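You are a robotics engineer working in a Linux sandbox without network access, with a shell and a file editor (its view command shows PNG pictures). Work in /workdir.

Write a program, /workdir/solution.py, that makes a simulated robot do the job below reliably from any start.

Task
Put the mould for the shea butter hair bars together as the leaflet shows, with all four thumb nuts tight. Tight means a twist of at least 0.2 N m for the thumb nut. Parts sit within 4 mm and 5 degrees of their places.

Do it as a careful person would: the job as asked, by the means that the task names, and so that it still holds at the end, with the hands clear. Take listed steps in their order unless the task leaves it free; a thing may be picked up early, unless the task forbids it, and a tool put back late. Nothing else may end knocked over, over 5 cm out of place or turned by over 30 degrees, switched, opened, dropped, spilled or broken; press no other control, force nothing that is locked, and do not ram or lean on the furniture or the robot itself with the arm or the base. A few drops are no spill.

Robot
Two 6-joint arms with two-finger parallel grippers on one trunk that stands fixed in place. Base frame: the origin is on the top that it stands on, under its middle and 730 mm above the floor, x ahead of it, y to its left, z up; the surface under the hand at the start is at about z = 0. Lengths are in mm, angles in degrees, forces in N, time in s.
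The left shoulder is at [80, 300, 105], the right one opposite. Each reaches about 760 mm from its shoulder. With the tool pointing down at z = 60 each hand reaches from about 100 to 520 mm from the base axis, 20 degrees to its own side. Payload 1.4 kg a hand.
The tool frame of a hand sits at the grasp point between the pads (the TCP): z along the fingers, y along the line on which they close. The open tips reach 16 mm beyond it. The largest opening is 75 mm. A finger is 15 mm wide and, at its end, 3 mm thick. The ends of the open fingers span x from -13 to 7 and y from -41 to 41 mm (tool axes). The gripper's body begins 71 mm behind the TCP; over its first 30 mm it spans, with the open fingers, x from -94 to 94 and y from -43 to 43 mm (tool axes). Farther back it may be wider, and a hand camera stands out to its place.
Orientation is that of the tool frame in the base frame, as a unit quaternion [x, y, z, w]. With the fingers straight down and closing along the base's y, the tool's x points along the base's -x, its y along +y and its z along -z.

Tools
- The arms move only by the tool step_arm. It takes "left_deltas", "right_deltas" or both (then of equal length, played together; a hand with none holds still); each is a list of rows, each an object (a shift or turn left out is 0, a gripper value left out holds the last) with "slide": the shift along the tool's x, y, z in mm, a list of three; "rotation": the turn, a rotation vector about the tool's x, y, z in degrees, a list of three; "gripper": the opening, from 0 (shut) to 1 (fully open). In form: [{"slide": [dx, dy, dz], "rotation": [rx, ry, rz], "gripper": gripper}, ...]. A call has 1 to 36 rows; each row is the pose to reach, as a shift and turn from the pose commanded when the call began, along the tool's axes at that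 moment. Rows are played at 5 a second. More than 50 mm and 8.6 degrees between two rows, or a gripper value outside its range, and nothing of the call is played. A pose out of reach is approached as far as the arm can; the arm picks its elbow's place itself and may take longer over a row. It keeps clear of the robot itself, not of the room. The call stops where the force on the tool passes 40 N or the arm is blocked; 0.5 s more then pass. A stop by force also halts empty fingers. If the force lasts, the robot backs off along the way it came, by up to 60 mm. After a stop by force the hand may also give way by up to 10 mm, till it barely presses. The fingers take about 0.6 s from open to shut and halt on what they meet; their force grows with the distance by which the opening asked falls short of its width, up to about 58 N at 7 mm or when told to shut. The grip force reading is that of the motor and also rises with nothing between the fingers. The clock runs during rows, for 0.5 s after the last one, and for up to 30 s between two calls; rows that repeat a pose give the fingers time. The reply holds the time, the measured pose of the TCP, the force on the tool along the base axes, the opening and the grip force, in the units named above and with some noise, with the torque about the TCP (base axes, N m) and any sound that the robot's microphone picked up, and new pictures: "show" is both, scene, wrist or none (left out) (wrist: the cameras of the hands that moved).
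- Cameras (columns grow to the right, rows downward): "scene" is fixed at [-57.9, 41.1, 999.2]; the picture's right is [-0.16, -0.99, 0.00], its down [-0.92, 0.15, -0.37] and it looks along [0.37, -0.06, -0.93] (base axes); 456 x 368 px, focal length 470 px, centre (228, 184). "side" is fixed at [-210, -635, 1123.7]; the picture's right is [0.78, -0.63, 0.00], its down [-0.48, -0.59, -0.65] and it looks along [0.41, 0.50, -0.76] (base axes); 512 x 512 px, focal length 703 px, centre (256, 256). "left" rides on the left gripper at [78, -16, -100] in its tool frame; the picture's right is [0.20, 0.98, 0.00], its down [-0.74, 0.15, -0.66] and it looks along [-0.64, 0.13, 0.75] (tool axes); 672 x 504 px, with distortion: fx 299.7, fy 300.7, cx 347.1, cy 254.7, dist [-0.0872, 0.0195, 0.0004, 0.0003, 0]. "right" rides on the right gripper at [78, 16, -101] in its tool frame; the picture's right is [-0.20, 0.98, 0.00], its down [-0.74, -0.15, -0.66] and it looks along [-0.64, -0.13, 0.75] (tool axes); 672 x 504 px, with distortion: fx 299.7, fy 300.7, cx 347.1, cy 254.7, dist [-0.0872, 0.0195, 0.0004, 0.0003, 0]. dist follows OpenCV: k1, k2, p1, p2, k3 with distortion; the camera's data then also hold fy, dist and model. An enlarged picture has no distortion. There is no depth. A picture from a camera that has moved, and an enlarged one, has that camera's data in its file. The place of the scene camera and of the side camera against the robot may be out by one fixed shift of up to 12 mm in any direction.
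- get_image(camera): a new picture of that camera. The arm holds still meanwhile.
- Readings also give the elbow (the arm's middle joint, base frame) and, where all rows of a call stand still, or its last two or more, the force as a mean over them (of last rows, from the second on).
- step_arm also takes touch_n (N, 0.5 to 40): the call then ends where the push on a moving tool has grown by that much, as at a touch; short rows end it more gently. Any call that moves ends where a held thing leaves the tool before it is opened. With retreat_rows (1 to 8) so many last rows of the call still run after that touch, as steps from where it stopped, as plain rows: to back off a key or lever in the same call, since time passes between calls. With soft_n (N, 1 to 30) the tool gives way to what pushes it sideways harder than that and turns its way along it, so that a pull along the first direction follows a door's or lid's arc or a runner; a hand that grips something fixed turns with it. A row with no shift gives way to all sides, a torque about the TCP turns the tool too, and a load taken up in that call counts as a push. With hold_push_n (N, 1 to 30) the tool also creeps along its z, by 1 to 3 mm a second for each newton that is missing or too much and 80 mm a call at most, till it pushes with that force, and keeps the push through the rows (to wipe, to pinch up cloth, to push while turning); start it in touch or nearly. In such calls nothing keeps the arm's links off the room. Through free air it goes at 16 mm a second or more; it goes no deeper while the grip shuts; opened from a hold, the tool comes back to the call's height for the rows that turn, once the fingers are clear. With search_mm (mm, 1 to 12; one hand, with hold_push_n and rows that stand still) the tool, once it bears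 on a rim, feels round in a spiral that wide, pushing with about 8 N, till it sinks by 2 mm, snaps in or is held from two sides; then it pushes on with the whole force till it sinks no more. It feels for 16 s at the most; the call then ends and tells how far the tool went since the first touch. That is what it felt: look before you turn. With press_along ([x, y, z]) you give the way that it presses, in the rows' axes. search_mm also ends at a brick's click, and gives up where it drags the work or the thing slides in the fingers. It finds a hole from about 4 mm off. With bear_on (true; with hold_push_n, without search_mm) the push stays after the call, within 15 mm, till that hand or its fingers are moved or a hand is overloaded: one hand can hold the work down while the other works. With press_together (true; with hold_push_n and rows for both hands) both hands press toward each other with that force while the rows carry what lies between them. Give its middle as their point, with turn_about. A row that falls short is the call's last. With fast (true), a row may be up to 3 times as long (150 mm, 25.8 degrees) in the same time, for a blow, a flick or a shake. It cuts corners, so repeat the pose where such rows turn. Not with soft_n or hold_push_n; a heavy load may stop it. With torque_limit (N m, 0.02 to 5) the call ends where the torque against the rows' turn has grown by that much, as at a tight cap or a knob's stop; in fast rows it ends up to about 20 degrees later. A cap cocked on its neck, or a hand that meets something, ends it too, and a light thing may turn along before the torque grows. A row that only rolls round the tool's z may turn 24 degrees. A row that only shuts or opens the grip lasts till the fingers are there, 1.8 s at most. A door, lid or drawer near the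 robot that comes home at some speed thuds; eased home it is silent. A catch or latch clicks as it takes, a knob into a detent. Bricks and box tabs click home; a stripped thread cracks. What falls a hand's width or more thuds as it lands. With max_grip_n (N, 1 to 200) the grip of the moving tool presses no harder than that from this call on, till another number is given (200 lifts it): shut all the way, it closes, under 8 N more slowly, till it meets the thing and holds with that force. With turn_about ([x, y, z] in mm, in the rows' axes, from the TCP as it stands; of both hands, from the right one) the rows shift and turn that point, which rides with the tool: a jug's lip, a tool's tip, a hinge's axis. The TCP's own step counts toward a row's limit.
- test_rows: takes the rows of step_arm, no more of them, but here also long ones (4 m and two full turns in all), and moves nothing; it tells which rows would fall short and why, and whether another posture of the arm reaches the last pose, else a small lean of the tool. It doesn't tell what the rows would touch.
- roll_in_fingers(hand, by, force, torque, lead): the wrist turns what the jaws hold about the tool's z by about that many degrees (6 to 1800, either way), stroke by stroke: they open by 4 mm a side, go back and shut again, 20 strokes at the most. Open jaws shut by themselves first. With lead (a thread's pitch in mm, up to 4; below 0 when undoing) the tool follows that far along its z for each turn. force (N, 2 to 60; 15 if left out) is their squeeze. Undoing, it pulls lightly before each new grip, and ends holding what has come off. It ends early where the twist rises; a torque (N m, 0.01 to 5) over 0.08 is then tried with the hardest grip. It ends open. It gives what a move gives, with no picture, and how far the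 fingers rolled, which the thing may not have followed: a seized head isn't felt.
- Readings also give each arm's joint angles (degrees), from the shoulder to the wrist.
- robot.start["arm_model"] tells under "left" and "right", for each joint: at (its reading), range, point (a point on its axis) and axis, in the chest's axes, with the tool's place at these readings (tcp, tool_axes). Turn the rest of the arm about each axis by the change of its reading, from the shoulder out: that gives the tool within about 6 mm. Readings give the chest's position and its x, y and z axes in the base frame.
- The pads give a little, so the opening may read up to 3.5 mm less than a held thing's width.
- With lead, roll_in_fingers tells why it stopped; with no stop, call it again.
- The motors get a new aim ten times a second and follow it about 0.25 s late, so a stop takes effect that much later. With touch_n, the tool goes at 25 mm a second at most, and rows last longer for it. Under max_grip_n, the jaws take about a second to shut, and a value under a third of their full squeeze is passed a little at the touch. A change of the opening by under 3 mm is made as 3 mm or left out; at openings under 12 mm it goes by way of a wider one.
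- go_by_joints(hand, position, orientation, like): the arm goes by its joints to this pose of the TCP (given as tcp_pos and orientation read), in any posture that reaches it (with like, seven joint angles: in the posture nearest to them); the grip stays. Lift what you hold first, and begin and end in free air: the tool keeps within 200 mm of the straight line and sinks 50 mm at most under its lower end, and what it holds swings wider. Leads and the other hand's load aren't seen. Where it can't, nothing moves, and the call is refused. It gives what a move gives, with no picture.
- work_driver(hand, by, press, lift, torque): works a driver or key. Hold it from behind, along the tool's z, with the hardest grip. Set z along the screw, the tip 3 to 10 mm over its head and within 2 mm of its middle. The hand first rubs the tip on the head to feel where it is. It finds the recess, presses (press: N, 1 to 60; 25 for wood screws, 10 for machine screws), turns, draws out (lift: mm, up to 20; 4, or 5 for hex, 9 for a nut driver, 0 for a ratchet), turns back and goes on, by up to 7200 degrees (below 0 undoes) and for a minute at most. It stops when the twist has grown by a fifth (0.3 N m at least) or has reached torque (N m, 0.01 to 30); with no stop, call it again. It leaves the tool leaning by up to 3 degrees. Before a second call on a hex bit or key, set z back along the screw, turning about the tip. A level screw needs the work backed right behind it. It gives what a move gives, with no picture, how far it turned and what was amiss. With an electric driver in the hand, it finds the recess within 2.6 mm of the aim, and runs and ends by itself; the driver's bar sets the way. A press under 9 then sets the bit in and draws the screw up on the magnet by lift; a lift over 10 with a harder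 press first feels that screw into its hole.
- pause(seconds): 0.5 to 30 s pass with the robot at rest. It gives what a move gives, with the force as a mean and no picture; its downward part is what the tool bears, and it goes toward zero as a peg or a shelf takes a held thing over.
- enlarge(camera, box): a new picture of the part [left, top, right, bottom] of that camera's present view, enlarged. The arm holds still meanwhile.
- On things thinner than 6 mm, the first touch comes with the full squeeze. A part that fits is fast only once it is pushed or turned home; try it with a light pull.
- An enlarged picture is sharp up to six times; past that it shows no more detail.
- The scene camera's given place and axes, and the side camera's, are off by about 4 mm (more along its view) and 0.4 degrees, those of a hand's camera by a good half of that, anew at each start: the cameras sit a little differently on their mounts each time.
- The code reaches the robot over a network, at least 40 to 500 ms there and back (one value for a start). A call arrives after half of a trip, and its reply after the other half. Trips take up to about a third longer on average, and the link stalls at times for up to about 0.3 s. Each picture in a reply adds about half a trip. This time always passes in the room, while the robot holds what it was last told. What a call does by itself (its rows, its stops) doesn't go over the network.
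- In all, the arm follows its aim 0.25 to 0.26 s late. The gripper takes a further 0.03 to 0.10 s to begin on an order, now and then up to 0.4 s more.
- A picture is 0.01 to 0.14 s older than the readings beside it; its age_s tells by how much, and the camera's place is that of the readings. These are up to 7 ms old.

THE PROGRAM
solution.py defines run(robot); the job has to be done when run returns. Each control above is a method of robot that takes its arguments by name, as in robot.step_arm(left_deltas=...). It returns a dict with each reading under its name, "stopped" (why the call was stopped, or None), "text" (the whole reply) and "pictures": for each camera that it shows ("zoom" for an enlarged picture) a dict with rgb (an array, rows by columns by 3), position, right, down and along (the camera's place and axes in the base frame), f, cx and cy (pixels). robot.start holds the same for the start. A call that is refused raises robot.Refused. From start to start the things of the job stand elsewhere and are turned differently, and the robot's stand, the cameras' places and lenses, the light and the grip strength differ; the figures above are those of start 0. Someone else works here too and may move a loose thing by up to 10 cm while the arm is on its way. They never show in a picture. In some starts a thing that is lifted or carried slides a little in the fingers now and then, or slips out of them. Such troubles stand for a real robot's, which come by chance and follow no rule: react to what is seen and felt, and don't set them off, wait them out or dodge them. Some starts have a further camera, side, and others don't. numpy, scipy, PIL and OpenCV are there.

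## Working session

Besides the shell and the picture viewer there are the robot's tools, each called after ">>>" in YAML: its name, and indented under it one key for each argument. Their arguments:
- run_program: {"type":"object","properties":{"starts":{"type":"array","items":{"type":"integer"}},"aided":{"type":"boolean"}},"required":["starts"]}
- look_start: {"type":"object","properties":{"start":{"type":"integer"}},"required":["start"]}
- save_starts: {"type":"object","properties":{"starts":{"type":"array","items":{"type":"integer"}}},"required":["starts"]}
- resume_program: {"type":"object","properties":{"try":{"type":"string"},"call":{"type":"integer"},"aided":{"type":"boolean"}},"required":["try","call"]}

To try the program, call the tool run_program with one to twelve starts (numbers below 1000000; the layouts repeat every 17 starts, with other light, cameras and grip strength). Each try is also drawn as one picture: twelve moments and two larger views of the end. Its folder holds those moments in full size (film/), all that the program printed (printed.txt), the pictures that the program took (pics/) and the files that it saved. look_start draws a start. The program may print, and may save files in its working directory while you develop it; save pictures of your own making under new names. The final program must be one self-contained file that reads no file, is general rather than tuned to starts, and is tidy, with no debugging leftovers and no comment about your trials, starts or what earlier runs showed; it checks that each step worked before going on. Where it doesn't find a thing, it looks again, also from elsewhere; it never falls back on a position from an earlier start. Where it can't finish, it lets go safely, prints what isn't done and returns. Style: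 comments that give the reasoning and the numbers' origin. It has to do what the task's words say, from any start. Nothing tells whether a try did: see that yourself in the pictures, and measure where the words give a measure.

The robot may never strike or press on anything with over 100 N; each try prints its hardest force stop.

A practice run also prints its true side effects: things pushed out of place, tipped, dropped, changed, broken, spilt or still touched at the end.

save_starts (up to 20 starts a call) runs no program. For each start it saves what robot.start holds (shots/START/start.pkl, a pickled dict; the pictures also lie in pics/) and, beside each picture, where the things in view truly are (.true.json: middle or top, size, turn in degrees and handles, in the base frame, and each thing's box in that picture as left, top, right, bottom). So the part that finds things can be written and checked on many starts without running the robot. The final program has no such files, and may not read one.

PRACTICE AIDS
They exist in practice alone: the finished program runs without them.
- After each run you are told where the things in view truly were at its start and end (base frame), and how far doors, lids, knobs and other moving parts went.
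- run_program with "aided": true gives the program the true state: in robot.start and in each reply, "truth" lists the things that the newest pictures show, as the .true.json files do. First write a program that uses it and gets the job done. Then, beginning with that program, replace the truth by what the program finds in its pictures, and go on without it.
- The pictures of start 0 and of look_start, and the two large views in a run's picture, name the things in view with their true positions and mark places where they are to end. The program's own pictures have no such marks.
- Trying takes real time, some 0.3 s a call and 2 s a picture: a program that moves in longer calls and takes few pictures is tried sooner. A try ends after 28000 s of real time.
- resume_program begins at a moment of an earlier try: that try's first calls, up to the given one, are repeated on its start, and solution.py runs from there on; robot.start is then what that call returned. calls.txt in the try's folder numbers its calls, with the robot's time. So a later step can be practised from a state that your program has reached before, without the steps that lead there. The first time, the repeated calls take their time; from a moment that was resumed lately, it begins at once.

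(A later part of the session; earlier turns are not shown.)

>>> run_program:
  starts: [200,201,202,203,204,205,206,207,208,209]

```text
start 200: the program ran to its end; ended at 1567 s after 784 calls; force stops 0; side effects: none; picture: runs/020_start200/film.png
truly, at the start (base frame, mm): long mould wall middle [324.0, 543.0, 23.0], turned -90.0 degrees; mould end wall middle [229.0, 37.0, 28.0], turned -82.0 degrees; clamp bar middle [113.0, 459.0, 7.0], turned 159.0 degrees; long mould wall middle [405.0, 548.0, 23.0], turned -95.0 degrees; mould end wall middle [264.0, 42.0, 28.0], turned -82.0 degrees; clamp bar middle [248.0, 486.0, 7.0], turned -65.0 degrees; long divider middle [300.0, 47.0, 27.0], turned -82.0 degrees; cross divider middle [122.0, 22.0, 35.0], turned -82.0 degrees; cross divider middle [157.0, 27.0, 35.0], turned -82.0 degrees; cross divider middle [193.0, 32.0, 35.0], turned -82.0 degrees; thumb nut middle [233.0, 603.0, 8.0], turned -58.0 degrees; thumb nut middle [307.0, 711.0, 8.0], turned 128.0 degrees; thumb nut middle [194.0, 383.0, 8.0], turned 146.0 degrees; thumb nut middle [136.0, 594.0, 8.0], turned -76.0 degrees; large hair roller middle [385.0, -299.0, 31.0], turned 180.0 degrees; small hair roller middle [385.0, -231.0, 31.0], turned -180.0 degrees
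truly, at the end (base frame, mm): long mould wall middle [354.0, 281.0, 36.0], turned -90.0 degrees; mould end wall middle [297.0, 364.0, 37.0], turned 0.0 degrees; clamp bar middle [298.0, 378.0, 66.0], turned 0.0 degrees; long mould wall middle [244.0, 280.0, 36.0], turned 90.0 degrees; mould end wall middle [298.0, 196.0, 37.0], turned -179.0 degrees; clamp bar middle [299.0, 184.0, 66.0], turned -180.0 degrees; long divider middle [298.0, 281.0, 36.0], turned -90.0 degrees; cross divider middle [298.0, 280.0, 44.0], turned 1.0 degrees; cross divider middle [298.0, 240.0, 44.0], turned 1.0 degrees; cross divider middle [297.0, 321.0, 44.0], turned 1.0 degrees; thumb nut middle [354.0, 183.0, 80.0], turned -58.0 degrees; thumb nut middle [244.0, 183.0, 80.0], turned -152.0 degrees; thumb nut middle [244.0, 377.0, 80.0], turned 125.0 degrees; thumb nut middle [354.0, 377.0, 80.0], turned -61.0 degrees; small hair roller middle [385.0, -231.0, 31.0], turned -180.0 degrees; large hair roller middle [319.0, -231.0, 31.0], turned -180.0 degrees
the left arm stopped: stopped in row 5 (left hand): the held thing left the tool; the commanded pose is now the measured one; trying again
the mould is together and its four nuts are tight
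calls 784 time 1566.9 cpu 176

start 201: the program ran to its end; ended at 1601 s after 841 calls; force stops 0; side effects: none; picture: runs/020_start201/film.png
truly, at the start (base frame, mm): long mould wall middle [334.0, 337.0, 23.0], turned -88.0 degrees; mould end wall middle [342.0, -231.0, 28.0], turned -115.0 degrees; clamp bar middle [208.0, 278.0, 7.0], turned 60.0 degrees; long mould wall middle [394.0, 327.0, 23.0], turned 92.0 degrees; mould end wall middle [374.0, -246.0, 28.0], turned -115.0 degrees; clamp bar middle [214.0, 395.0, 7.0], turned -174.0 degrees; long divider middle [407.0, -261.0, 27.0], turned -115.0 degrees; cross divider middle [244.0, -185.0, 35.0], turned -115.0 degrees; cross divider middle [277.0, -200.0, 35.0], turned -115.0 degrees; cross divider middle [309.0, -215.0, 35.0], turned -115.0 degrees; thumb nut middle [413.0, 517.0, 8.0], turned 178.0 degrees; thumb nut middle [455.0, 200.0, 8.0], turned -2.0 degrees; thumb nut middle [142.0, 78.0, 8.0], turned 176.0 degrees; thumb nut middle [-18.0, 172.0, 8.0], turned 94.0 degrees; slotted block middle [326.0, -223.0, 8.0], turned -25.0 degrees; small hair roller middle [385.0, -431.0, 31.0], turned -180.0 degrees
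truly, at the end (base frame, mm): long mould wall middle [245.0, 79.0, 36.0], turned 91.0 degrees; mould end wall middle [298.0, 164.0, 37.0], turned 1.0 degrees; clamp bar middle [303.0, -16.0, 66.0], turned -179.0 degrees; long mould wall middle [355.0, 81.0, 36.0], turned -89.0 degrees; mould end wall middle [300.0, -4.0, 37.0], turned -179.0 degrees; clamp bar middle [299.0, 176.0, 66.0], turned -179.0 degrees; long divider middle [299.0, 80.0, 36.0], turned -89.0 degrees; cross divider middle [299.0, 121.0, 44.0], turned 1.0 degrees; cross divider middle [299.0, 39.0, 44.0], turned -179.0 degrees; cross divider middle [299.0, 80.0, 44.0], turned -179.0 degrees; thumb nut middle [247.0, -17.0, 80.0], turned 153.0 degrees; thumb nut middle [244.0, 177.0, 80.0], turned -33.0 degrees; thumb nut middle [357.0, -16.0, 80.0], turned -141.0 degrees; thumb nut middle [354.0, 178.0, 80.0], turned 129.0 degrees; slotted block middle [326.0, -223.0, 8.0], turned -25.0 degrees; large hair roller middle [319.0, -431.0, 31.0], turned -180.0 degrees
the mould is together and its four nuts are tight
calls 841 time 1600.8 cpu 169

start 202: the program ran to its end; ended at 1846 s after 781 calls; force stops 0; side effects: none; picture: runs/020_start202/film.png
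truly, at the start (base frame, mm): long mould wall middle [413.0, -6.0, 23.0], turned 84.0 degrees; mould end wall middle [319.0, -249.0, 28.0], turned -92.0 degrees; clamp bar middle [311.0, 337.0, 7.0], turned -83.0 degrees; long mould wall middle [406.0, 356.0, 23.0], turned 90.0 degrees; mould end wall middle [355.0, -250.0, 28.0], turned -92.0 degrees; clamp bar middle [286.0, 205.0, 7.0], turned -156.0 degrees; long divider middle [391.0, -251.0, 27.0], turned -92.0 degrees; cross divider middle [211.0, -245.0, 35.0], turned -92.0 degrees; cross divider middle [247.0, -247.0, 35.0], turned -92.0 degrees; cross divider middle [283.0, -248.0, 35.0], turned -92.0 degrees; thumb nut middle [107.0, 51.0, 8.0], turned 3.0 degrees; thumb nut middle [252.0, 308.0, 8.0], turned -132.0 degrees; thumb nut middle [138.0, 212.0, 8.0], turned 123.0 degrees; thumb nut middle [519.0, 274.0, 8.0], turned -174.0 degrees; slotted block middle [301.0, -248.0, 8.0], turned -2.0 degrees; small hair roller middle [385.0, -481.0, 31.0], turned -180.0 degrees
truly, at the end (base frame, mm): long mould wall middle [248.0, 29.0, 36.0], turned 90.0 degrees; mould end wall middle [302.0, -55.0, 37.0], turned -180.0 degrees; clamp bar middle [303.0, -68.0, 66.0], turned -180.0 degrees; long mould wall middle [357.0, 29.0, 36.0], turned -90.0 degrees; mould end wall middle [302.0, 113.0, 37.0], turned 0.0 degrees; clamp bar middle [302.0, 127.0, 66.0], turned -180.0 degrees; long divider middle [302.0, 29.0, 36.0], turned -90.0 degrees; cross divider middle [301.0, 70.0, 44.0], turned 0.0 degrees; cross divider middle [302.0, 29.0, 44.0], turned -180.0 degrees; cross divider middle [302.0, -12.0, 44.0], turned -180.0 degrees; thumb nut middle [358.0, -67.0, 80.0], turned 53.0 degrees; thumb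 nut middle [357.0, 127.0, 80.0], turned -120.0 degrees; thumb nut middle [248.0, -67.0, 80.0], turned 159.0 degrees; thumb nut middle [247.0, 127.0, 80.0], turned -135.0 degrees; slotted block middle [301.0, -248.0, 8.0], turned -2.0 degrees; small hair roller middle [385.0, -481.0, 31.0], turned -180.0 degrees
the mould is together and its four nuts are tight
calls 781 time 1845.4 cpu 173

start 203: the program ran to its end; ended at 1646 s after 844 calls; force stops 0; side effects: none; picture: runs/020_start203/film.png
truly, at the start (base frame, mm): long mould wall middle [450.0, 368.0, 23.0], turned -77.0 degrees; mould end wall middle [269.0, 10.0, 28.0], turned -55.0 degrees; clamp bar middle [163.0, 246.0, 7.0], turned -113.0 degrees; long mould wall middle [374.0, 590.0, 23.0], turned -26.0 degrees; mould end wall middle [299.0, 30.0, 28.0], turned -55.0 degrees; clamp bar middle [36.0, 588.0, 7.0], turned -109.0 degrees; long divider middle [328.0, 51.0, 27.0], turned -55.0 degrees; cross divider middle [180.0, -52.0, 35.0], turned -55.0 degrees; cross divider middle [210.0, -31.0, 35.0], turned -55.0 degrees; cross divider middle [239.0, -11.0, 35.0], turned -55.0 degrees; thumb nut middle [315.0, 446.0, 8.0], turned 153.0 degrees; thumb nut middle [132.0, 400.0, 8.0], turned -141.0 degrees; thumb nut middle [237.0, 589.0, 8.0], turned -10.0 degrees; thumb nut middle [340.0, 684.0, 8.0], turned -118.0 degrees; large hair roller middle [385.0, -299.0, 31.0], turned 180.0 degrees; small hair roller middle [385.0, -231.0, 31.0], turned -180.0 degrees
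truly, at the end (base frame, mm): long mould wall middle [355.0, 280.0, 36.0], turned -90.0 degrees; mould end wall middle [297.0, 364.0, 37.0], turned 0.0 degrees; clamp bar middle [301.0, 376.0, 66.0], turned 0.0 degrees; long mould wall middle [244.0, 280.0, 36.0], turned 90.0 degrees; mould end wall middle [298.0, 196.0, 37.0], turned 180.0 degrees; clamp bar middle [300.0, 183.0, 66.0], turned -180.0 degrees; long divider middle [298.0, 280.0, 36.0], turned -90.0 degrees; cross divider middle [298.0, 321.0, 44.0], turned 0.0 degrees; cross divider middle [298.0, 239.0, 44.0], turned 0.0 degrees; cross divider middle [298.0, 280.0, 44.0], turned -1.0 degrees; thumb nut middle [355.0, 183.0, 80.0], turned 172.0 degrees; thumb nut middle [245.0, 377.0, 80.0], turned -35.0 degrees; thumb nut middle [245.0, 183.0, 80.0], turned -17.0 degrees; thumb nut middle [355.0, 377.0, 80.0], turned 175.0 degrees; small hair roller middle [385.0, -231.0, 31.0], turned -180.0 degrees; large hair roller middle [385.0, -299.0, 31.0], turned 180.0 degrees
the mould is together and its four nuts are tight
calls 844 time 1646.0 cpu 171

start 204: the program ran to its end; ended at 1827 s after 836 calls; force stops 0; side effects: none; picture: runs/020_start204/film.png
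truly, at the start (base frame, mm): long mould wall middle [338.0, 268.0, 23.0], turned 92.0 degrees; mould end wall middle [361.0, -300.0, 28.0], turned -114.0 degrees; clamp bar middle [133.0, -36.0, 7.0], turned 103.0 degrees; long mould wall middle [398.0, 288.0, 23.0], turned 88.0 degrees; mould end wall middle [394.0, -314.0, 28.0], turned -114.0 degrees; clamp bar middle [192.0, 126.0, 7.0], turned -89.0 degrees; long divider middle [427.0, -329.0, 27.0], turned -114.0 degrees; cross divider middle [262.0, -256.0, 35.0], turned -114.0 degrees; cross divider middle [295.0, -271.0, 35.0], turned -114.0 degrees; cross divider middle [328.0, -285.0, 35.0], turned -114.0 degrees; thumb nut middle [92.0, 75.0, 8.0], turned -82.0 degrees; thumb nut middle [225.0, 357.0, 8.0], turned 3.0 degrees; thumb nut middle [450.0, 322.0, 8.0], turned -56.0 degrees; thumb nut middle [244.0, 305.0, 8.0], turned 145.0 degrees; slotted block middle [345.0, -293.0, 8.0], turned -24.0 degrees; small hair roller middle [385.0, -531.0, 31.0], turned -180.0 degrees
truly, at the end (base frame, mm): long mould wall middle [246.0, -19.0, 36.0], turned 90.0 degrees; mould end wall middle [300.0, -104.0, 37.0], turned 179.0 degrees; clamp bar middle [302.0, -116.0, 66.0], turned 0.0 degrees; long mould wall middle [356.0, -20.0, 36.0], turned -90.0 degrees; mould end wall middle [301.0, 65.0, 37.0], turned -1.0 degrees; clamp bar middle [302.0, 78.0, 66.0], turned 179.0 degrees; long divider middle [301.0, -19.0, 36.0], turned -91.0 degrees; cross divider middle [300.0, -19.0, 44.0], turned 179.0 degrees; cross divider middle [300.0, -60.0, 44.0], turned 180.0 degrees; cross divider middle [302.0, 21.0, 44.0], turned 179.0 degrees; thumb nut middle [246.0, -116.0, 80.0], turned -36.0 degrees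; thumb nut middle [356.0, 78.0, 80.0], turned 8.0 degrees; thumb nut middle [356.0, -116.0, 80.0], turned -6.0 degrees; thumb nut middle [246.0, 78.0, 80.0], turned 159.0 degrees; slotted block middle [345.0, -293.0, 8.0], turned -24.0 degrees; large hair roller middle [319.0, -531.0, 31.0], turned -180.0 degrees
the clamp bar is not where it was; trying again
the mould is together and its four nuts are tight
calls 836 time 1827.3 cpu 177

start 205: the program ran to its end; ended at 1585 s after 798 calls; force stops 0; side effects: none; picture: runs/020_start205/film.png
truly, at the start (base frame, mm): long mould wall middle [503.0, 545.0, 23.0], turned 175.0 degrees; mould end wall middle [251.0, -97.0, 28.0], turned -99.0 degrees; clamp bar middle [132.0, 143.0, 7.0], turned 160.0 degrees; long mould wall middle [436.0, 286.0, 23.0], turned 97.0 degrees; mould end wall middle [287.0, -103.0, 28.0], turned -99.0 degrees; clamp bar middle [242.0, 380.0, 7.0], turned 37.0 degrees; long divider middle [322.0, -109.0, 27.0], turned -99.0 degrees; cross divider middle [144.0, -80.0, 35.0], turned -99.0 degrees; cross divider middle [180.0, -86.0, 35.0], turned -99.0 degrees; cross divider middle [216.0, -92.0, 35.0], turned -99.0 degrees; thumb nut middle [437.0, 481.0, 8.0], turned 97.0 degrees; thumb nut middle [141.0, 529.0, 8.0], turned -178.0 degrees; thumb nut middle [280.0, 618.0, 8.0], turned -147.0 degrees; thumb nut middle [176.0, 237.0, 8.0], turned 81.0 degrees; small hair roller middle [385.0, -331.0, 31.0], turned -180.0 degrees; large hair roller middle [319.0, -331.0, 31.0], turned -180.0 degrees
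truly, at the end (base frame, mm): long mould wall middle [244.0, 180.0, 36.0], turned 90.0 degrees; mould end wall middle [299.0, 96.0, 37.0], turned -180.0 degrees; clamp bar middle [299.0, 84.0, 66.0], turned -180.0 degrees; long mould wall middle [355.0, 181.0, 36.0], turned -90.0 degrees; mould end wall middle [300.0, 264.0, 37.0], turned 0.0 degrees; clamp bar middle [299.0, 277.0, 66.0], turned 0.0 degrees; long divider middle [299.0, 180.0, 36.0], turned -90.0 degrees; cross divider middle [299.0, 140.0, 44.0], turned 0.0 degrees; cross divider middle [299.0, 221.0, 44.0], turned 1.0 degrees; cross divider middle [299.0, 180.0, 44.0], turned 1.0 degrees; thumb nut middle [355.0, 277.0, 80.0], turned 151.0 degrees; thumb nut middle [245.0, 83.0, 80.0], turned 158.0 degrees; thumb nut middle [355.0, 83.0, 80.0], turned -148.0 degrees; thumb nut middle [245.0, 277.0, 80.0], turned -129.0 degrees; large hair roller middle [319.0, -331.0, 31.0], turned -180.0 degrees; small hair roller middle [385.0, -331.0, 31.0], turned -180.0 degrees
the thumb nut is not where it was; trying again
the mould is together and its four nuts are tight
calls 798 time 1585.1 cpu 176

start 206: the program ran to its end; ended at 1603 s after 802 calls; force stops 0; side effects: none; picture: runs/020_start206/film.png
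truly, at the start (base frame, mm): long mould wall middle [446.0, 715.0, 23.0], turned 81.0 degrees; mould end wall middle [257.0, 99.0, 28.0], turned -92.0 degrees; clamp bar middle [192.0, 757.0, 7.0], turned 161.0 degrees; long mould wall middle [185.0, 592.0, 23.0], turned -1.0 degrees; mould end wall middle [293.0, 98.0, 28.0], turned -92.0 degrees; clamp bar middle [141.0, 522.0, 7.0], turned 165.0 degrees; long divider middle [329.0, 97.0, 27.0], turned -92.0 degrees; cross divider middle [149.0, 102.0, 35.0], turned -92.0 degrees; cross divider middle [185.0, 101.0, 35.0], turned -92.0 degrees; cross divider middle [221.0, 100.0, 35.0], turned -92.0 degrees; thumb nut middle [185.0, 391.0, 8.0], turned -126.0 degrees; thumb nut middle [16.0, 736.0, 8.0], turned -3.0 degrees; thumb nut middle [374.0, 693.0, 8.0], turned 116.0 degrees; thumb nut middle [296.0, 812.0, 8.0], turned -65.0 degrees; medium hair roller middle [385.0, -267.0, 31.0], turned -180.0 degrees; small hair roller middle [385.0, -335.0, 31.0], turned -180.0 degrees
truly, at the end (base frame, mm): long mould wall middle [243.0, 380.0, 36.0], turned 89.0 degrees; mould end wall middle [298.0, 464.0, 37.0], turned -1.0 degrees; clamp bar middle [300.0, 476.0, 66.0], turned -1.0 degrees; long mould wall middle [354.0, 378.0, 36.0], turned -91.0 degrees; mould end wall middle [296.0, 295.0, 37.0], turned 179.0 degrees; clamp bar middle [297.0, 282.0, 66.0], turned 179.0 degrees; long divider middle [297.0, 379.0, 36.0], turned 89.0 degrees; cross divider middle [297.0, 379.0, 44.0], turned -1.0 degrees; cross divider middle [297.0, 339.0, 44.0], turned -1.0 degrees; cross divider middle [298.0, 420.0, 44.0], turned -1.0 degrees; thumb nut middle [243.0, 284.0, 80.0], turned -142.0 degrees; thumb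 nut middle [353.0, 282.0, 80.0], turned -36.0 degrees; thumb nut middle [356.0, 476.0, 80.0], turned -74.0 degrees; thumb nut middle [246.0, 478.0, 80.0], turned 83.0 degrees; large hair roller middle [385.0, -199.0, 31.0], turned 180.0 degrees; small hair roller middle [385.0, -131.0, 31.0], turned -180.0 degrees
the mould is together and its four nuts are tight
calls 802 time 1602.5 cpu 166

start 207: the program ran to its end; ended at 1990 s after 888 calls; force stops 0; side effects: none; picture: runs/020_start207/film.png
truly, at the start (base frame, mm): long mould wall middle [399.0, 153.0, 23.0], turned -95.0 degrees; mould end wall middle [260.0, -358.0, 28.0], turned -85.0 degrees; clamp bar middle [121.0, -146.0, 7.0], turned 167.0 degrees; long mould wall middle [469.0, 149.0, 23.0], turned -84.0 degrees; mould end wall middle [296.0, -355.0, 28.0], turned -85.0 degrees; clamp bar middle [157.0, 83.0, 7.0], turned 81.0 degrees; long divider middle [332.0, -351.0, 27.0], turned -85.0 degrees; cross divider middle [152.0, -368.0, 35.0], turned -85.0 degrees; cross divider middle [188.0, -365.0, 35.0], turned -85.0 degrees; cross divider middle [224.0, -361.0, 35.0], turned -85.0 degrees; thumb nut middle [420.0, -39.0, 8.0], turned -169.0 degrees; thumb nut middle [260.0, 183.0, 8.0], turned -11.0 degrees; thumb nut middle [324.0, 128.0, 8.0], turned -89.0 degrees; thumb nut middle [265.0, 88.0, 8.0], turned 133.0 degrees; leaflet middle [584.0, -223.0, 133.0], turned -86.0 degrees; slotted block middle [242.0, -360.0, 8.0], turned 5.0 degrees
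truly, at the end (base frame, mm): long mould wall middle [246.0, -120.0, 36.0], turned 89.0 degrees; mould end wall middle [299.0, -205.0, 37.0], turned 179.0 degrees; clamp bar middle [299.0, -217.0, 66.0], turned 179.0 degrees; long mould wall middle [356.0, -122.0, 36.0], turned -91.0 degrees; mould end wall middle [301.0, -36.0, 37.0], turned -1.0 degrees; clamp bar middle [303.0, -24.0, 66.0], turned 179.0 degrees; long divider middle [300.0, -121.0, 36.0], turned 89.0 degrees; cross divider middle [300.0, -120.0, 44.0], turned -1.0 degrees; cross divider middle [299.0, -161.0, 44.0], turned -1.0 degrees; cross divider middle [300.0, -80.0, 44.0], turned -1.0 degrees; thumb nut middle [245.0, -216.0, 80.0], turned -8.0 degrees; thumb nut middle [358.0, -24.0, 80.0], turned 90.0 degrees; thumb nut middle [248.0, -22.0, 80.0], turned -34.0 degrees; thumb nut middle [355.0, -218.0, 80.0], turned 51.0 degrees; large hair roller middle [319.0, -631.0, 31.0], turned -180.0 degrees; small hair roller middle [385.0, -631.0, 31.0], turned -180.0 degrees
the mould is together and its four nuts are tight
calls 888 time 1989.8 cpu 182

start 208: the program ran to its end; ended at 1591 s after 798 calls; force stops 0; side effects: none; picture: runs/020_start208/film.png
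truly, at the start (base frame, mm): long mould wall middle [362.0, 452.0, 23.0], turned 81.0 degrees; mould end wall middle [279.0, -114.0, 28.0], turned -67.0 degrees; clamp bar middle [539.0, 485.0, 7.0], turned 79.0 degrees; long mould wall middle [431.0, 143.0, 23.0], turned -76.0 degrees; mould end wall middle [312.0, -99.0, 28.0], turned -67.0 degrees; clamp bar middle [296.0, 420.0, 7.0], turned -89.0 degrees; long divider middle [345.0, -85.0, 27.0], turned -67.0 degrees; cross divider middle [179.0, -156.0, 35.0], turned -67.0 degrees; cross divider middle [213.0, -142.0, 35.0], turned -67.0 degrees; cross divider middle [246.0, -128.0, 35.0], turned -67.0 degrees; thumb nut middle [165.0, 441.0, 8.0], turned -130.0 degrees; thumb nut middle [67.0, 424.0, 8.0], turned -21.0 degrees; thumb nut middle [131.0, 184.0, 8.0], turned -83.0 degrees; thumb nut middle [26.0, 564.0, 8.0], turned -157.0 degrees; small hair roller middle [385.0, -331.0, 31.0], turned -180.0 degrees; large hair roller middle [319.0, -331.0, 31.0], turned -180.0 degrees
truly, at the end (base frame, mm): long mould wall middle [245.0, 179.0, 36.0], turned 90.0 degrees; mould end wall middle [298.0, 264.0, 37.0], turned 1.0 degrees; clamp bar middle [302.0, 83.0, 66.0], turned 1.0 degrees; long mould wall middle [355.0, 181.0, 36.0], turned -89.0 degrees; mould end wall middle [300.0, 96.0, 37.0], turned -179.0 degrees; clamp bar middle [301.0, 278.0, 66.0], turned -180.0 degrees; long divider middle [299.0, 181.0, 36.0], turned -90.0 degrees; cross divider middle [299.0, 180.0, 44.0], turned 1.0 degrees; cross divider middle [300.0, 139.0, 44.0], turned 1.0 degrees; cross divider middle [299.0, 222.0, 44.0], turned 1.0 degrees; thumb nut middle [245.0, 277.0, 80.0], turned -128.0 degrees; thumb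 nut middle [356.0, 83.0, 80.0], turned -35.0 degrees; thumb nut middle [246.0, 83.0, 80.0], turned -32.0 degrees; thumb nut middle [355.0, 277.0, 80.0], turned -166.0 degrees; small hair roller middle [385.0, -331.0, 31.0], turned -180.0 degrees; large hair roller middle [319.0, -331.0, 31.0], turned -180.0 degrees
the mould is together and its four nuts are tight
calls 798 time 1590.6 cpu 178

start 209: the program ran to its end; ended at 2198 s after 944 calls; force stops 0; side effects: none; picture: runs/020_start209/film.png
truly, at the start (base frame, mm): long mould wall middle [316.0, 227.0, 23.0], turned -82.0 degrees; mould end wall middle [307.0, -281.0, 28.0], turned -66.0 degrees; clamp bar middle [156.0, 408.0, 7.0], turned -15.0 degrees; long mould wall middle [413.0, 242.0, 23.0], turned 99.0 degrees; mould end wall middle [340.0, -267.0, 28.0], turned -66.0 degrees; clamp bar middle [444.0, 48.0, 7.0], turned 72.0 degrees; long divider middle [373.0, -252.0, 27.0], turned -66.0 degrees; cross divider middle [208.0, -324.0, 35.0], turned -66.0 degrees; cross divider middle [241.0, -310.0, 35.0], turned -66.0 degrees; cross divider middle [274.0, -295.0, 35.0], turned -66.0 degrees; thumb nut middle [252.0, 223.0, 8.0], turned -149.0 degrees; thumb nut middle [400.0, 445.0, 8.0], turned 96.0 degrees; thumb nut middle [529.0, 265.0, 8.0], turned 145.0 degrees; thumb nut middle [123.0, 216.0, 8.0], turned -127.0 degrees; slotted block middle [290.0, -288.0, 8.0], turned 24.0 degrees; small hair roller middle [385.0, -531.0, 31.0], turned -180.0 degrees
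truly, at the end (base frame, mm): long mould wall middle [356.0, -20.0, 36.0], turned -90.0 degrees; mould end wall middle [300.0, -104.0, 37.0], turned -180.0 degrees; clamp bar middle [301.0, -117.0, 66.0], turned 180.0 degrees; long mould wall middle [245.0, -20.0, 36.0], turned 90.0 degrees; mould end wall middle [300.0, 64.0, 37.0], turned 0.0 degrees; clamp bar middle [301.0, 78.0, 66.0], turned -180.0 degrees; long divider middle [299.0, -20.0, 36.0], turned 90.0 degrees; cross divider middle [300.0, -19.0, 44.0], turned 0.0 degrees; cross divider middle [300.0, 21.0, 44.0], turned 0.0 degrees; cross divider middle [299.0, -60.0, 44.0], turned 0.0 degrees; thumb nut middle [246.0, 78.0, 80.0], turned -104.0 degrees; thumb nut middle [356.0, 77.0, 80.0], turned 103.0 degrees; thumb nut middle [355.0, -117.0, 80.0], turned -1.0 degrees; thumb nut middle [245.0, -116.0, 80.0], turned 12.0 degrees; slotted block middle [290.0, -288.0, 8.0], turned 24.0 degrees; large hair roller middle [319.0, -531.0, 31.0], turned -180.0 degrees
the left arm stopped: stopped in row 9 (left hand): the held thing left the tool; the commanded pose is now the measured one; trying again
the left arm stopped: it fell short; trying again
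the thumb nut is not where it was; trying again
the mould is together and its four nuts are tight
calls 942 time 2197.8 cpu 222
```

```bash
cd /workdir; for s in 200 201 202 203 204 205 206 207 208 209; do echo "== $s"; grep -n "TROUBLE\|DROPPED\|nut done" runs/020_start$s/log.txt | cut -c1-170; grep -B12 "nut done" runs/020_start$s/log.txt | grep " twist " | awk '{printf "%s ", $4} END {print ""}'; done; ls runs/020_start200 | grep -v "^o0\|^ck"
```

```text
== 200
478: 470  865.0 nut done -0.1
567: 568 1089.5 TROUBLE the left arm stopped: stopped in row 5 (left hand): the held thing left the tool; the commanded pose is now the measured one 
580: 588 1119.3 nut done -0.8
662: 688 1353.8 nut done -0.3
739: 783 1562.0 nut done 0.3
0.4 0.55 0.57 0.46 0.62 0.42 0.55 0.57 0.51 0.61 
== 201
508: 520  907.5 nut done 0.2
588: 618 1110.4 nut done 0.2
683: 730 1348.7 nut done -0.2
774: 840 1594.8 nut done -0.2
0.4 0.35 0.45 0.46 0.47 0.43 0.24 0.35 0.48 0.55 0.53 0.6 0.0 0.0 0.15 0.25 0.41 0.47 0.55 0.53 0.62 0.05 0.02 -0.04 0.0 0.21 0.39 0.56 
== 202
439: 442  974.9 nut done 0.3
524: 549 1258.3 nut done -0.4
618: 662 1546.1 nut done 0.6
721: 779 1834.2 nut done -0.0
0.28 0.42 0.42 0.48 0.48 0.53 0.41 0.36 0.44 0.49 0.52 0.52 0.04 -0.09 0.08 0.25 0.32 0.48 0.6 0.22 0.33 0.31 0.43 0.4 0.53 0.47 0.5 
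== 203
518: 511  918.7 nut done -0.0
607: 618 1164.2 nut done -0.2
702: 729 1395.8 nut done 0.5
796: 843 1639.8 nut done 0.3
0.44 0.5 0.64 0.36 0.47 0.51 0.51 0.56 0.0 0.03 0.17 0.25 0.36 0.43 0.53 0.51 0.54 0.56 0.0 -0.08 -0.04 0.24 0.3 0.47 0.39 0.5 0.51 0.57 
== 204
343: 317  604.2 TROUBLE the clamp bar is not where it was 
478: 473  966.3 nut done 0.7
586: 603 1255.2 nut done -0.1
672: 711 1513.5 nut done 0.6
770: 834 1814.2 nut done -0.1
0.25 0.26 0.33 0.35 0.38 0.43 0.46 0.49 0.5 0.57 0.54 0.41 0.56 0.07 0.21 0.34 0.48 0.52 0.53 0.58 0.35 0.64 
== 205
476: 482  871.4 nut done -0.1
562: 586 1105.1 nut done 0.2
569: 591 1116.0 TROUBLE the thumb nut is not where it was 
662: 702 1365.0 nut done 0.0
739: 797 1579.5 nut done -0.1
0.11 0.02 0.04 0.25 0.37 0.4 0.47 0.45 0.51 0.51 0.4 0.55 0.61 0.36 0.5 0.48 0.54 0.49 0.5 0.47 0.69 
== 206
448: 451  838.3 nut done -0.1
534: 555 1070.0 nut done -0.1
634: 674 1320.3 nut done 0.3
741: 801 1597.7 nut done 0.5
0.0 0.01 0.03 0.16 0.24 0.39 0.4 0.45 0.53 0.51 0.47 0.52 0.64 0.21 0.17 0.1 0.0 -0.16 0.13 0.25 0.43 0.48 0.62 -0.02 -0.07 0.08 0.22 0.3 0.4 0.46 0.5 0.55 0.55 
== 207
444: 447  966.1 nut done 0.2
525: 547 1226.0 nut done -0.4
618: 658 1499.6 nut done -0.3
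790: 887 1981.1 nut done 0.1
0.3 0.21 0.12 0.13 0.0 0.02 0.25 0.36 0.37 0.59 0.43 0.66 0.14 0.25 0.29 0.3 0.32 0.39 0.42 0.42 0.49 0.51 0.33 0.4 0.49 0.49 0.52 0.58 
== 208
464: 450  827.8 nut done 0.3
544: 550 1060.3 nut done 0.4
633: 657 1294.2 nut done -0.0
753: 797 1583.8 nut done -0.1
0.51 0.63 0.52 0.58 0.42 0.46 0.51 0.54 0.56 0.24 0.43 0.5 0.58 
== 209
598: 545 1132.1 nut done 0.2
682: 640 1392.9 TROUBLE the left arm stopped: stopped in row 9 (left hand): the held thing left the tool; the commanded pose is now the measured one 
695: 661 1431.8 nut done 0.0
709: 678 1482.7 TROUBLE the left arm stopped: it fell short 
724: 697 1542.6 TROUBLE the thumb nut is not where it was 
818: 809 1841.2 nut done -0.0
928: 941 2190.6 nut done -0.2
0.2 0.17 0.09 0.03 -0.04 0.1 0.23 0.41 0.6 0.44 0.66 0.47 0.58 0.41 0.57 
calls.txt
film
film.png
log.pkl
log.txt
pics
printed.txt
solution.py
start.pkl
```

View /workdir/runs/020_start209/film.png

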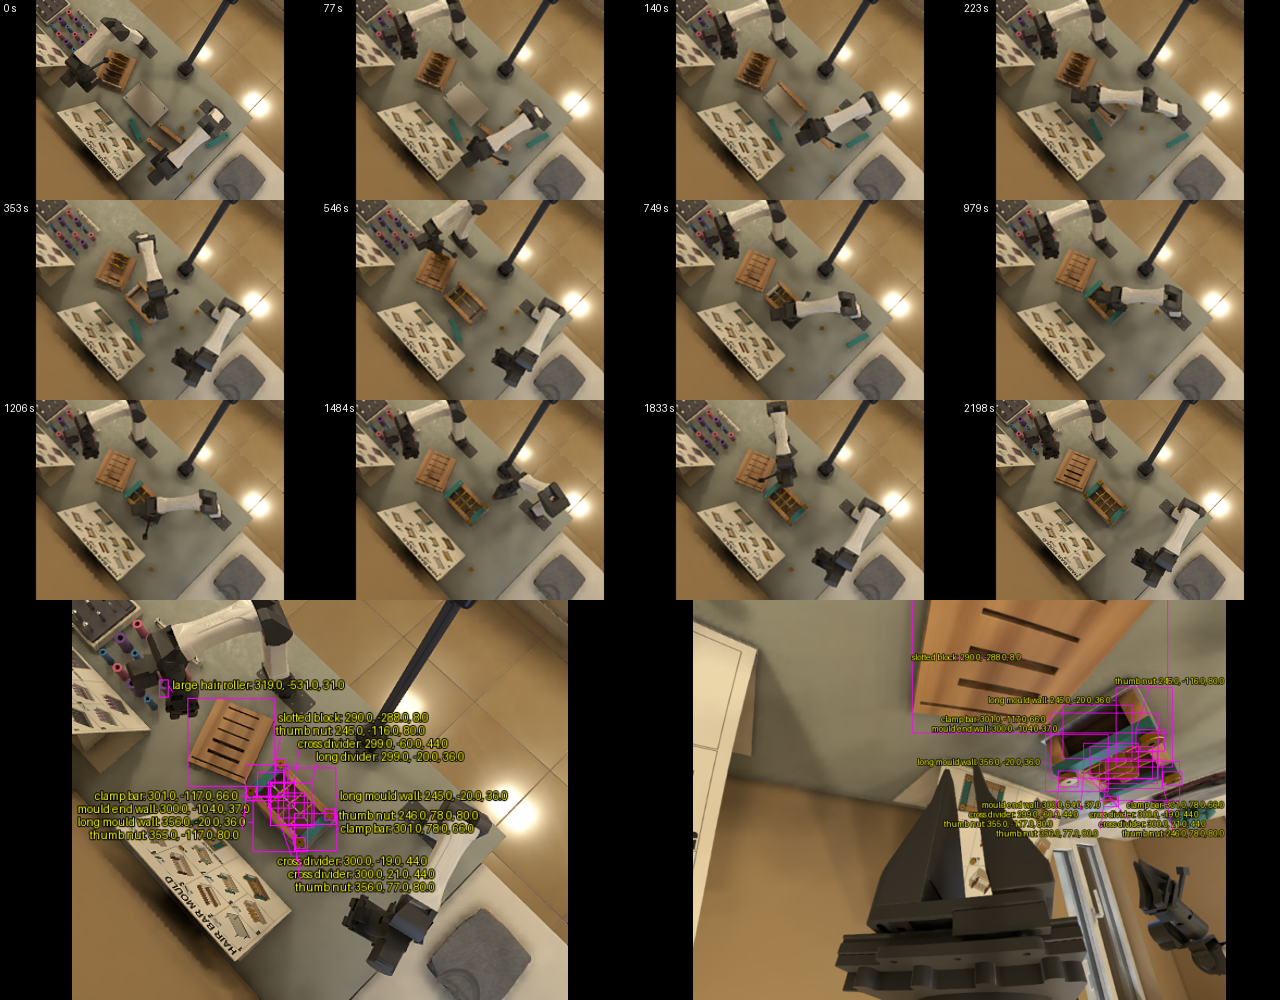

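```bash
cd /workdir; sed -n 555,582p runs/020_start200/log.txt | cut -c1-260; echo; sed -n 672,730p runs/020_start209/log.txt | cut -c1-260
```

```text
 553 1051.1 spin lag [ 0.3  1.6 -0.6  0.7  0.4 -3.6] M [0.01, 0.0, 0.1] width 25.5
 554 1055.0 spin lag [-0.2 -1.   0.8 -1.2 -0.9 -2. ] M [0.14, 0.23, 0.06] width 24.4
 558 1061.8   view watch ba113/84/77 cr28/100/100 cr35/100/100 cr24/100/99 en10/60/87 lo10/84/89 wa49/100/94 wa66/94/99 ba103/97/98 ba50/86/87 nu76/89/99 nu25/30/0
 558 1061.8   view own ba69/89/87 cr21/100/96 cr17/89/91 cr1/100/97 lo10/66/100 wa50/98/99 wa24/92/71 ba111/97/99 nu85/98/100
 558 1061.8 wound back arc 242 nut 0.1 hand [-0.5  0.9 22.5] base [311.4 273.9   6.9] 89.7
 560 1069.5 spin lag [ 0.4  1.5 -0.5  0.6  0.4 -3.4] M [-0.06, -0.05, 0.08] width 25.5
 561 1073.0 spin lag [-0.3 -1.1  0.8 -1.3 -0.9 -2. ] M [0.1, 0.12, 0.13] width 24.4
 565 1079.8   view watch ba113/92/76 cr27/100/99 cr35/100/100 cr24/100/97 en10/70/81 lo10/82/91 wa49/100/94 wa66/89/99 ba103/100/98 ba49/82/85 nu68/97/99 nu19/28/0
 565 1079.8   view own ba70/86/87 cr22/100/99 cr19/82/100 lo10/64/25 wa34/100/98 wa25/100/71 ba112/92/99 nu85/95/100
 565 1079.8 wound back arc 242 nut -0.6 hand [-0.5 -1.5 22.1] base [311.4 273.7   6.9] 89.8
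 567 1086.9 spin lag [ 0.6  1.4 -0.5  1.   0.4 -4.6] M [-0.07, -0.1, 0.37] width 24.4
 568 1089.5 step_arm -> left joints allow a turn about the tool's z of: [60.0, -180.0] | stopped in row 5 (left hand): the held thing left the tool; the commanded pose is now the measured one
 568 1089.5 TROUBLE the left arm stopped: stopped in row 5 (left hand): the held thing left the tool; the commanded pose is now the measured one 
 568 1089.5 CHECKPOINT nut ['303308', '228472'] 2259
 574 1101.2   view watch ba113/88/78 cr32/100/99 cr41/99/100 cr28/99/99 en12/60/86 lo11/88/93 wa49/100/95 wa66/93/99 ba106/97/98 ba61/96/98 nu67/100/99 nu46/98/93
 574 1101.2   view own ba63/84/95 cr24/93/98 cr22/93/99 cr29/97/99 en2/50/87 lo24/74/21 wa36/94/95 wa21/100/60 ba88/98/98 nu69/99/100
 577 1104.6   view watch ba113/87/78 cr34/100/99 cr35/100/100 cr27/100/99 en11/72/78 lo12/88/93 wa49/100/94 wa66/92/99 ba106/97/98 ba58/91/99 nu67/100/99 nu49/99/93
 577 1104.6   view own ba66/81/91 cr20/88/98 cr17/89/92 cr13/87/98 lo12/90/20 wa51/95/96 wa26/100/65 ba107/94/97 nu78/98/100
 581 1109.5   view watch ba112/90/80 cr28/99/98 cr31/99/100 cr24/100/98 en10/68/85 lo9/87/100 wa49/100/94 wa66/92/99 ba103/97/98 ba46/86/84 nu67/100/99 nu17/23/0
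 581 1109.5   view own ba70/90/87 cr23/96/95 cr19/82/99 cr1/100/99 lo11/66/40 wa34/97/98 wa23/100/71 ba112/92/98 nu86/92/100
 581 1109.5 wound back arc 242 nut -0.9 hand [-0.9 -2.9 21.6] base [311.6 274.3   6.9] 89.8
 583 1113.8 twist 0.46 lag [-0.4  1.4 -1.3 -0.  -0.  -2.9] F [-7.1, -0.2, -0.9] M [0.07, -0.14, 0.46] width 24.4 50.9
 584 1115.0 twist 0.62 lag [-0.   1.3 -1.2 -0.4 -0.  -4. ] F [-6.4, 0.7, 0.2] M [-0.03, -0.19, 0.62] width 24.4 51.1
 588 1119.3   view watch ba113/87/75 cr34/100/99 cr41/99/100 cr28/100/99 en12/48/81 lo13/90/90 wa49/100/95 wa66/92/99 ba106/97/98 ba60/99/97 nu67/100/99 nu49/99/94
 588 1119.3   view own ba64/81/97 cr20/96/99 cr17/89/92 cr22/96/99 en1/0/93 lo14/82/14 wa38/94/94 wa31/91/72 ba95/97/99 nu74/99/100
 588 1119.3 nut done -0.8
 588 1119.3 CHECKPOINT nut ['303308', '200472'] 2312
 588 1119.3 plan nut left cost 4.4 spot 0 margin 6 grasp [-1.5  1.3 19. ] [ 0. -0. -1.]

 630 1359.3   view watch ba125/96/54 cr46/99/97 cr42/99/99 cr50/100/89 en9/99/53 lo4/100/100 wa56/99/99 wa69/100/100 ba135/99/98 ba49/100/98 nu59/98/17 nu51/100/86
 630 1359.3   view own ba26/100/13 cr56/98/100 en31/83/74 lo39/99/20 wa55/91/100 wa46/97/99 ba70/98/97 nu84/96/100 nu68/99/90
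 630 1359.3 wound back arc 240 nut 1.0 hand [-2.   0.6 22.7] base [305.1 -12.9   7.1] 89.6
 632 1367.9 spin lag [ 0.7  1.7 -0.5  0.5 -1.2 -2.8] M [-0.06, -0.08, 0.05] width 25.5
 633 1371.8 spin lag [-0.5 -1.7  1.2 -1.7  1.3 -2.2] M [-0.23, 0.05, 0.09] width 24.5
 637 1379.1   view watch ba125/96/55 cr46/99/96 cr42/99/99 cr50/100/89 en10/90/61 lo4/100/100 wa56/99/99 wa69/100/100 ba135/99/98 ba48/99/98 nu58/98/18 nu51/100/87
 637 1379.1   view own ba25/100/23 cr61/99/100 en32/82/74 lo40/99/20 wa55/88/100 wa46/97/100 ba71/99/94 nu84/96/100 nu69/100/91
 637 1379.1 wound back arc 240 nut 0.4 hand [-1.  -0.5 22.3] base [304.9 -13.1   7.1] 89.5
 639 1388.9 spin lag [ 1.   1.7 -0.7  0.4 -1.  -4.3] M [-0.05, -0.04, 0.41] width 24.5
 640 1392.9 step_arm -> left joints allow a turn about the tool's z of: [10.0, -230.0] | stopped in row 9 (left hand): the held thing left the tool; the commanded pose is now the measured one
 640 1392.9 TROUBLE the left arm stopped: stopped in row 9 (left hand): the held thing left the tool; the commanded pose is now the measured one 
 640 1392.9 CHECKPOINT nut ['307164', '200448'] 2828
 647 1408.5   view watch ba125/95/53 cr46/99/89 cr42/99/92 cr50/100/88 en10/80/60 lo4/100/100 wa56/99/99 wa68/100/98 ba135/99/98 ba50/99/98 nu51/93/17 nu51/100/86
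 647 1408.5   view own ba24/100/5 cr50/99/100 en26/82/63 lo35/100/20 wa49/92/100 wa41/93/98 ba64/97/99 nu70/97/100 nu60/99/96
 650 1413.2   view watch ba125/95/52 cr46/99/92 cr42/99/96 cr50/100/88 en10/80/60 lo4/100/100 wa56/99/99 wa68/100/97 ba135/99/98 ba50/100/98 nu51/97/17 nu51/100/85
 650 1413.2   view own ba25/100/4 cr53/98/100 en28/91/69 lo38/100/20 wa51/94/100 wa44/97/99 ba68/99/97 nu77/98/100 nu62/99/96
 654 1419.7   view watch ba125/97/51 cr46/99/98 cr42/99/99 cr50/100/92 en10/80/61 lo4/100/100 wa56/99/99 wa68/100/96 ba135/99/98 ba48/99/98 nu51/97/17 nu51/100/85
 654 1419.7   view own ba25/100/26 cr61/99/100 en32/90/81 lo41/100/20 wa55/91/100 wa46/96/100 ba71/99/94 nu85/94/100 nu69/100/93
 654 1419.7 wound back arc 240 nut -0.0 hand [-1.6 -3.1 20.9] base [305.4 -12.    7.1] 89.6
 656 1425.3 twist 0.44 lag [-0.2  1.5 -1.1 -0.4  0.1 -2.7] F [-7.4, 4.8, -0.8] M [-0.19, -0.32, 0.44] width 24.1 55.7
 657 1426.9 twist 0.66 lag [-0.2  1.7 -1.4 -0.4  0.1 -4.2] F [-8.4, 3.9, 0.4] M [-0.17, -0.25, 0.66] width 24.1 56.0
 661 1431.8   view watch ba125/95/54 cr46/99/89 cr42/99/95 cr50/100/87 en10/80/61 lo4/100/100 wa56/99/99 wa68/100/98 ba135/99/98 ba50/99/98 nu51/96/17 nu51/100/85
 661 1431.8   view own ba23/100/5 cr53/98/100 en28/96/67 lo36/100/20 wa48/87/100 wa42/97/96 ba68/100/99 nu74/98/100 nu61/100/99
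 661 1431.8 nut done 0.0
 661 1431.8 CHECKPOINT nut ['307164', '200448'] 2892
 662 1431.8 test_rows -> every row is in reach
 662 1431.8 plan nut left cost 9.5 spot 1 margin 6 grasp [ 5.9 -2.1 20.2] [-0.5  0.2 -0.9]
 663 1431.8   view right bl90/79/100 ba64/98/75 cr19/100/96 cr18/100/86 cr20/96/97 en5/80/33 wa21/100/96 wa26/90/97 ba65/100/98 ba24/94/97 nu16/71/28 nu18/84/15 nu19/96/80
 665 1442.0   view left bl12/100/100 ba37/69/100 wa2/100/100 nu49/97/100
 667 1447.4   view left nu66/100/100
 667 1447.4 near [-1.4 -0.6  1.1] [ 0.2 -0.1  0.1]
 669 1451.4   view left nu71/100/100
 669 1451.4 at grasp [-1.5 -0.   0.4] [-0.2  0.1  0.2]
 675 1472.8 in hand 1.1 mm 1.2 deg, match 1.00
 675 1472.8   view left bl32/100/100 ba99/79/60 cr7/100/91 cr9/99/96 cr5/100/92 en3/63/80 en5/100/2 wa74/90/99 ba20/96/100 ba30/99/89 nu43/99/100 nu60/93/100
 677 1478.7 in hand 0.5 mm 0.8 deg, match 1.00
 677 1478.7   view left ba103/95/100 wa5/100/100 nu43/99/100
 678 1482.7 TROUBLE the left arm stopped: it fell short 
 678 1482.7 CHECKPOINT nut ['307164', '220296'] 2957
 679 1482.7 in hand 0.8 mm 1.2 deg, match 1.00
 679 1482.7   view left ba103/95/100 wa6/100/100 nu44/100/100
 684 1505.0 in hand 0.1 mm 0.6 deg, match 1.00
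 684 1505.0   view left ba82/89/100 cr33/98/96 cr33/99/95 cr32/100/96 en17/77/0 lo39/100/96 wa50/95/100 wa44/99/100 ba62/94/97 nu44/100/100 nu51/99/99 nu59/94/100
 686 1511.1 in hand 0.3 mm 0.7 deg, match 1.00
 686 1511.1   view left ba74/99/74 cr9/83/100 en4/100/100 wa38/87/100 ba45/99/100 nu43/99/100 nu86/98/99
 690 1520.5   view left ba76/100/68 cr1/100/100 cr23/100/89 en10/51/100 lo25/100/99 wa44/85/100 wa1/100/100 ba52/100/100 nu57/100/100 nu83/96/100
 690 1520.5 CHECKPOINT nut ['307164', '220296'] 3013
 690 1520.5 plan nut right cost 4.3 spot 0 margin 6 grasp [-1.9 -0.7 19. ] [ 0.  0. -1.]
 693 1532.0   view left bl32/97/97 ba43/97/50 cr17/88/97 cr17/84/99 cr15/95/95 en6/66/35 wa19/92/93 wa8/99/93 ba26/100/77 ba48/98/98 nu39/99/99 nu20/94/100 nu36/94/96 nu36/100/99
 695 1538.1   view right ba33/96/80 cr23/100/100 en19/98/56 lo16/100/100 wa27/97/100 wa19/100/100 ba63/97/98 nu25/97/90 nu53/96/100 nu45/98/100 nu71/99/100
 697 1542.6   view right ba46/95/100 cr3/100/100 en11/93/40 wa45/99/100 ba43/97/93 nu11/100/80 nu81/0/0 nu92/100/89
 697 1542.6   view again nu66/0/0
 697 1542.6 TROUBLE the thumb nut is not where it was 
 697 1542.6 CHECKPOINT nut ['307164', '220296'] 3040
 701 1560.0   view left ba43/100/37 cr20/96/99 cr29/100/99 en14/92/100 lo21/99/96 wa32/92/100 wa34/92/100 ba78/85/95 nu46/99/99 nu52/93/100
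 701 1560.0   view find le20/19/100 ba43/100/37 cr20/96/99 cr29/100/99 en14/92/100 lo21/99/96 wa32/92/100 wa34/92/100 ba78/85/95 nu21/85/69 nu46/99/99 nu52/93/100
 702 1560.0   view find nu146/60/100
 702 1560.0 close in nut known True kept False at [144.1  69.2   7.6] up [0.0, -0.0, 1.0] y [0.0, 1.0, 0.0]
 705 1579.0   view right ba83/92/100 cr26/99/97 cr22/99/98 cr27/99/100 en11/100/0 en8/35/55 lo42/99/91 wa65/95/99 wa62/97/88 ba27/99/100 ba16/96/95 nu43/99/100 nu37/100/91
```

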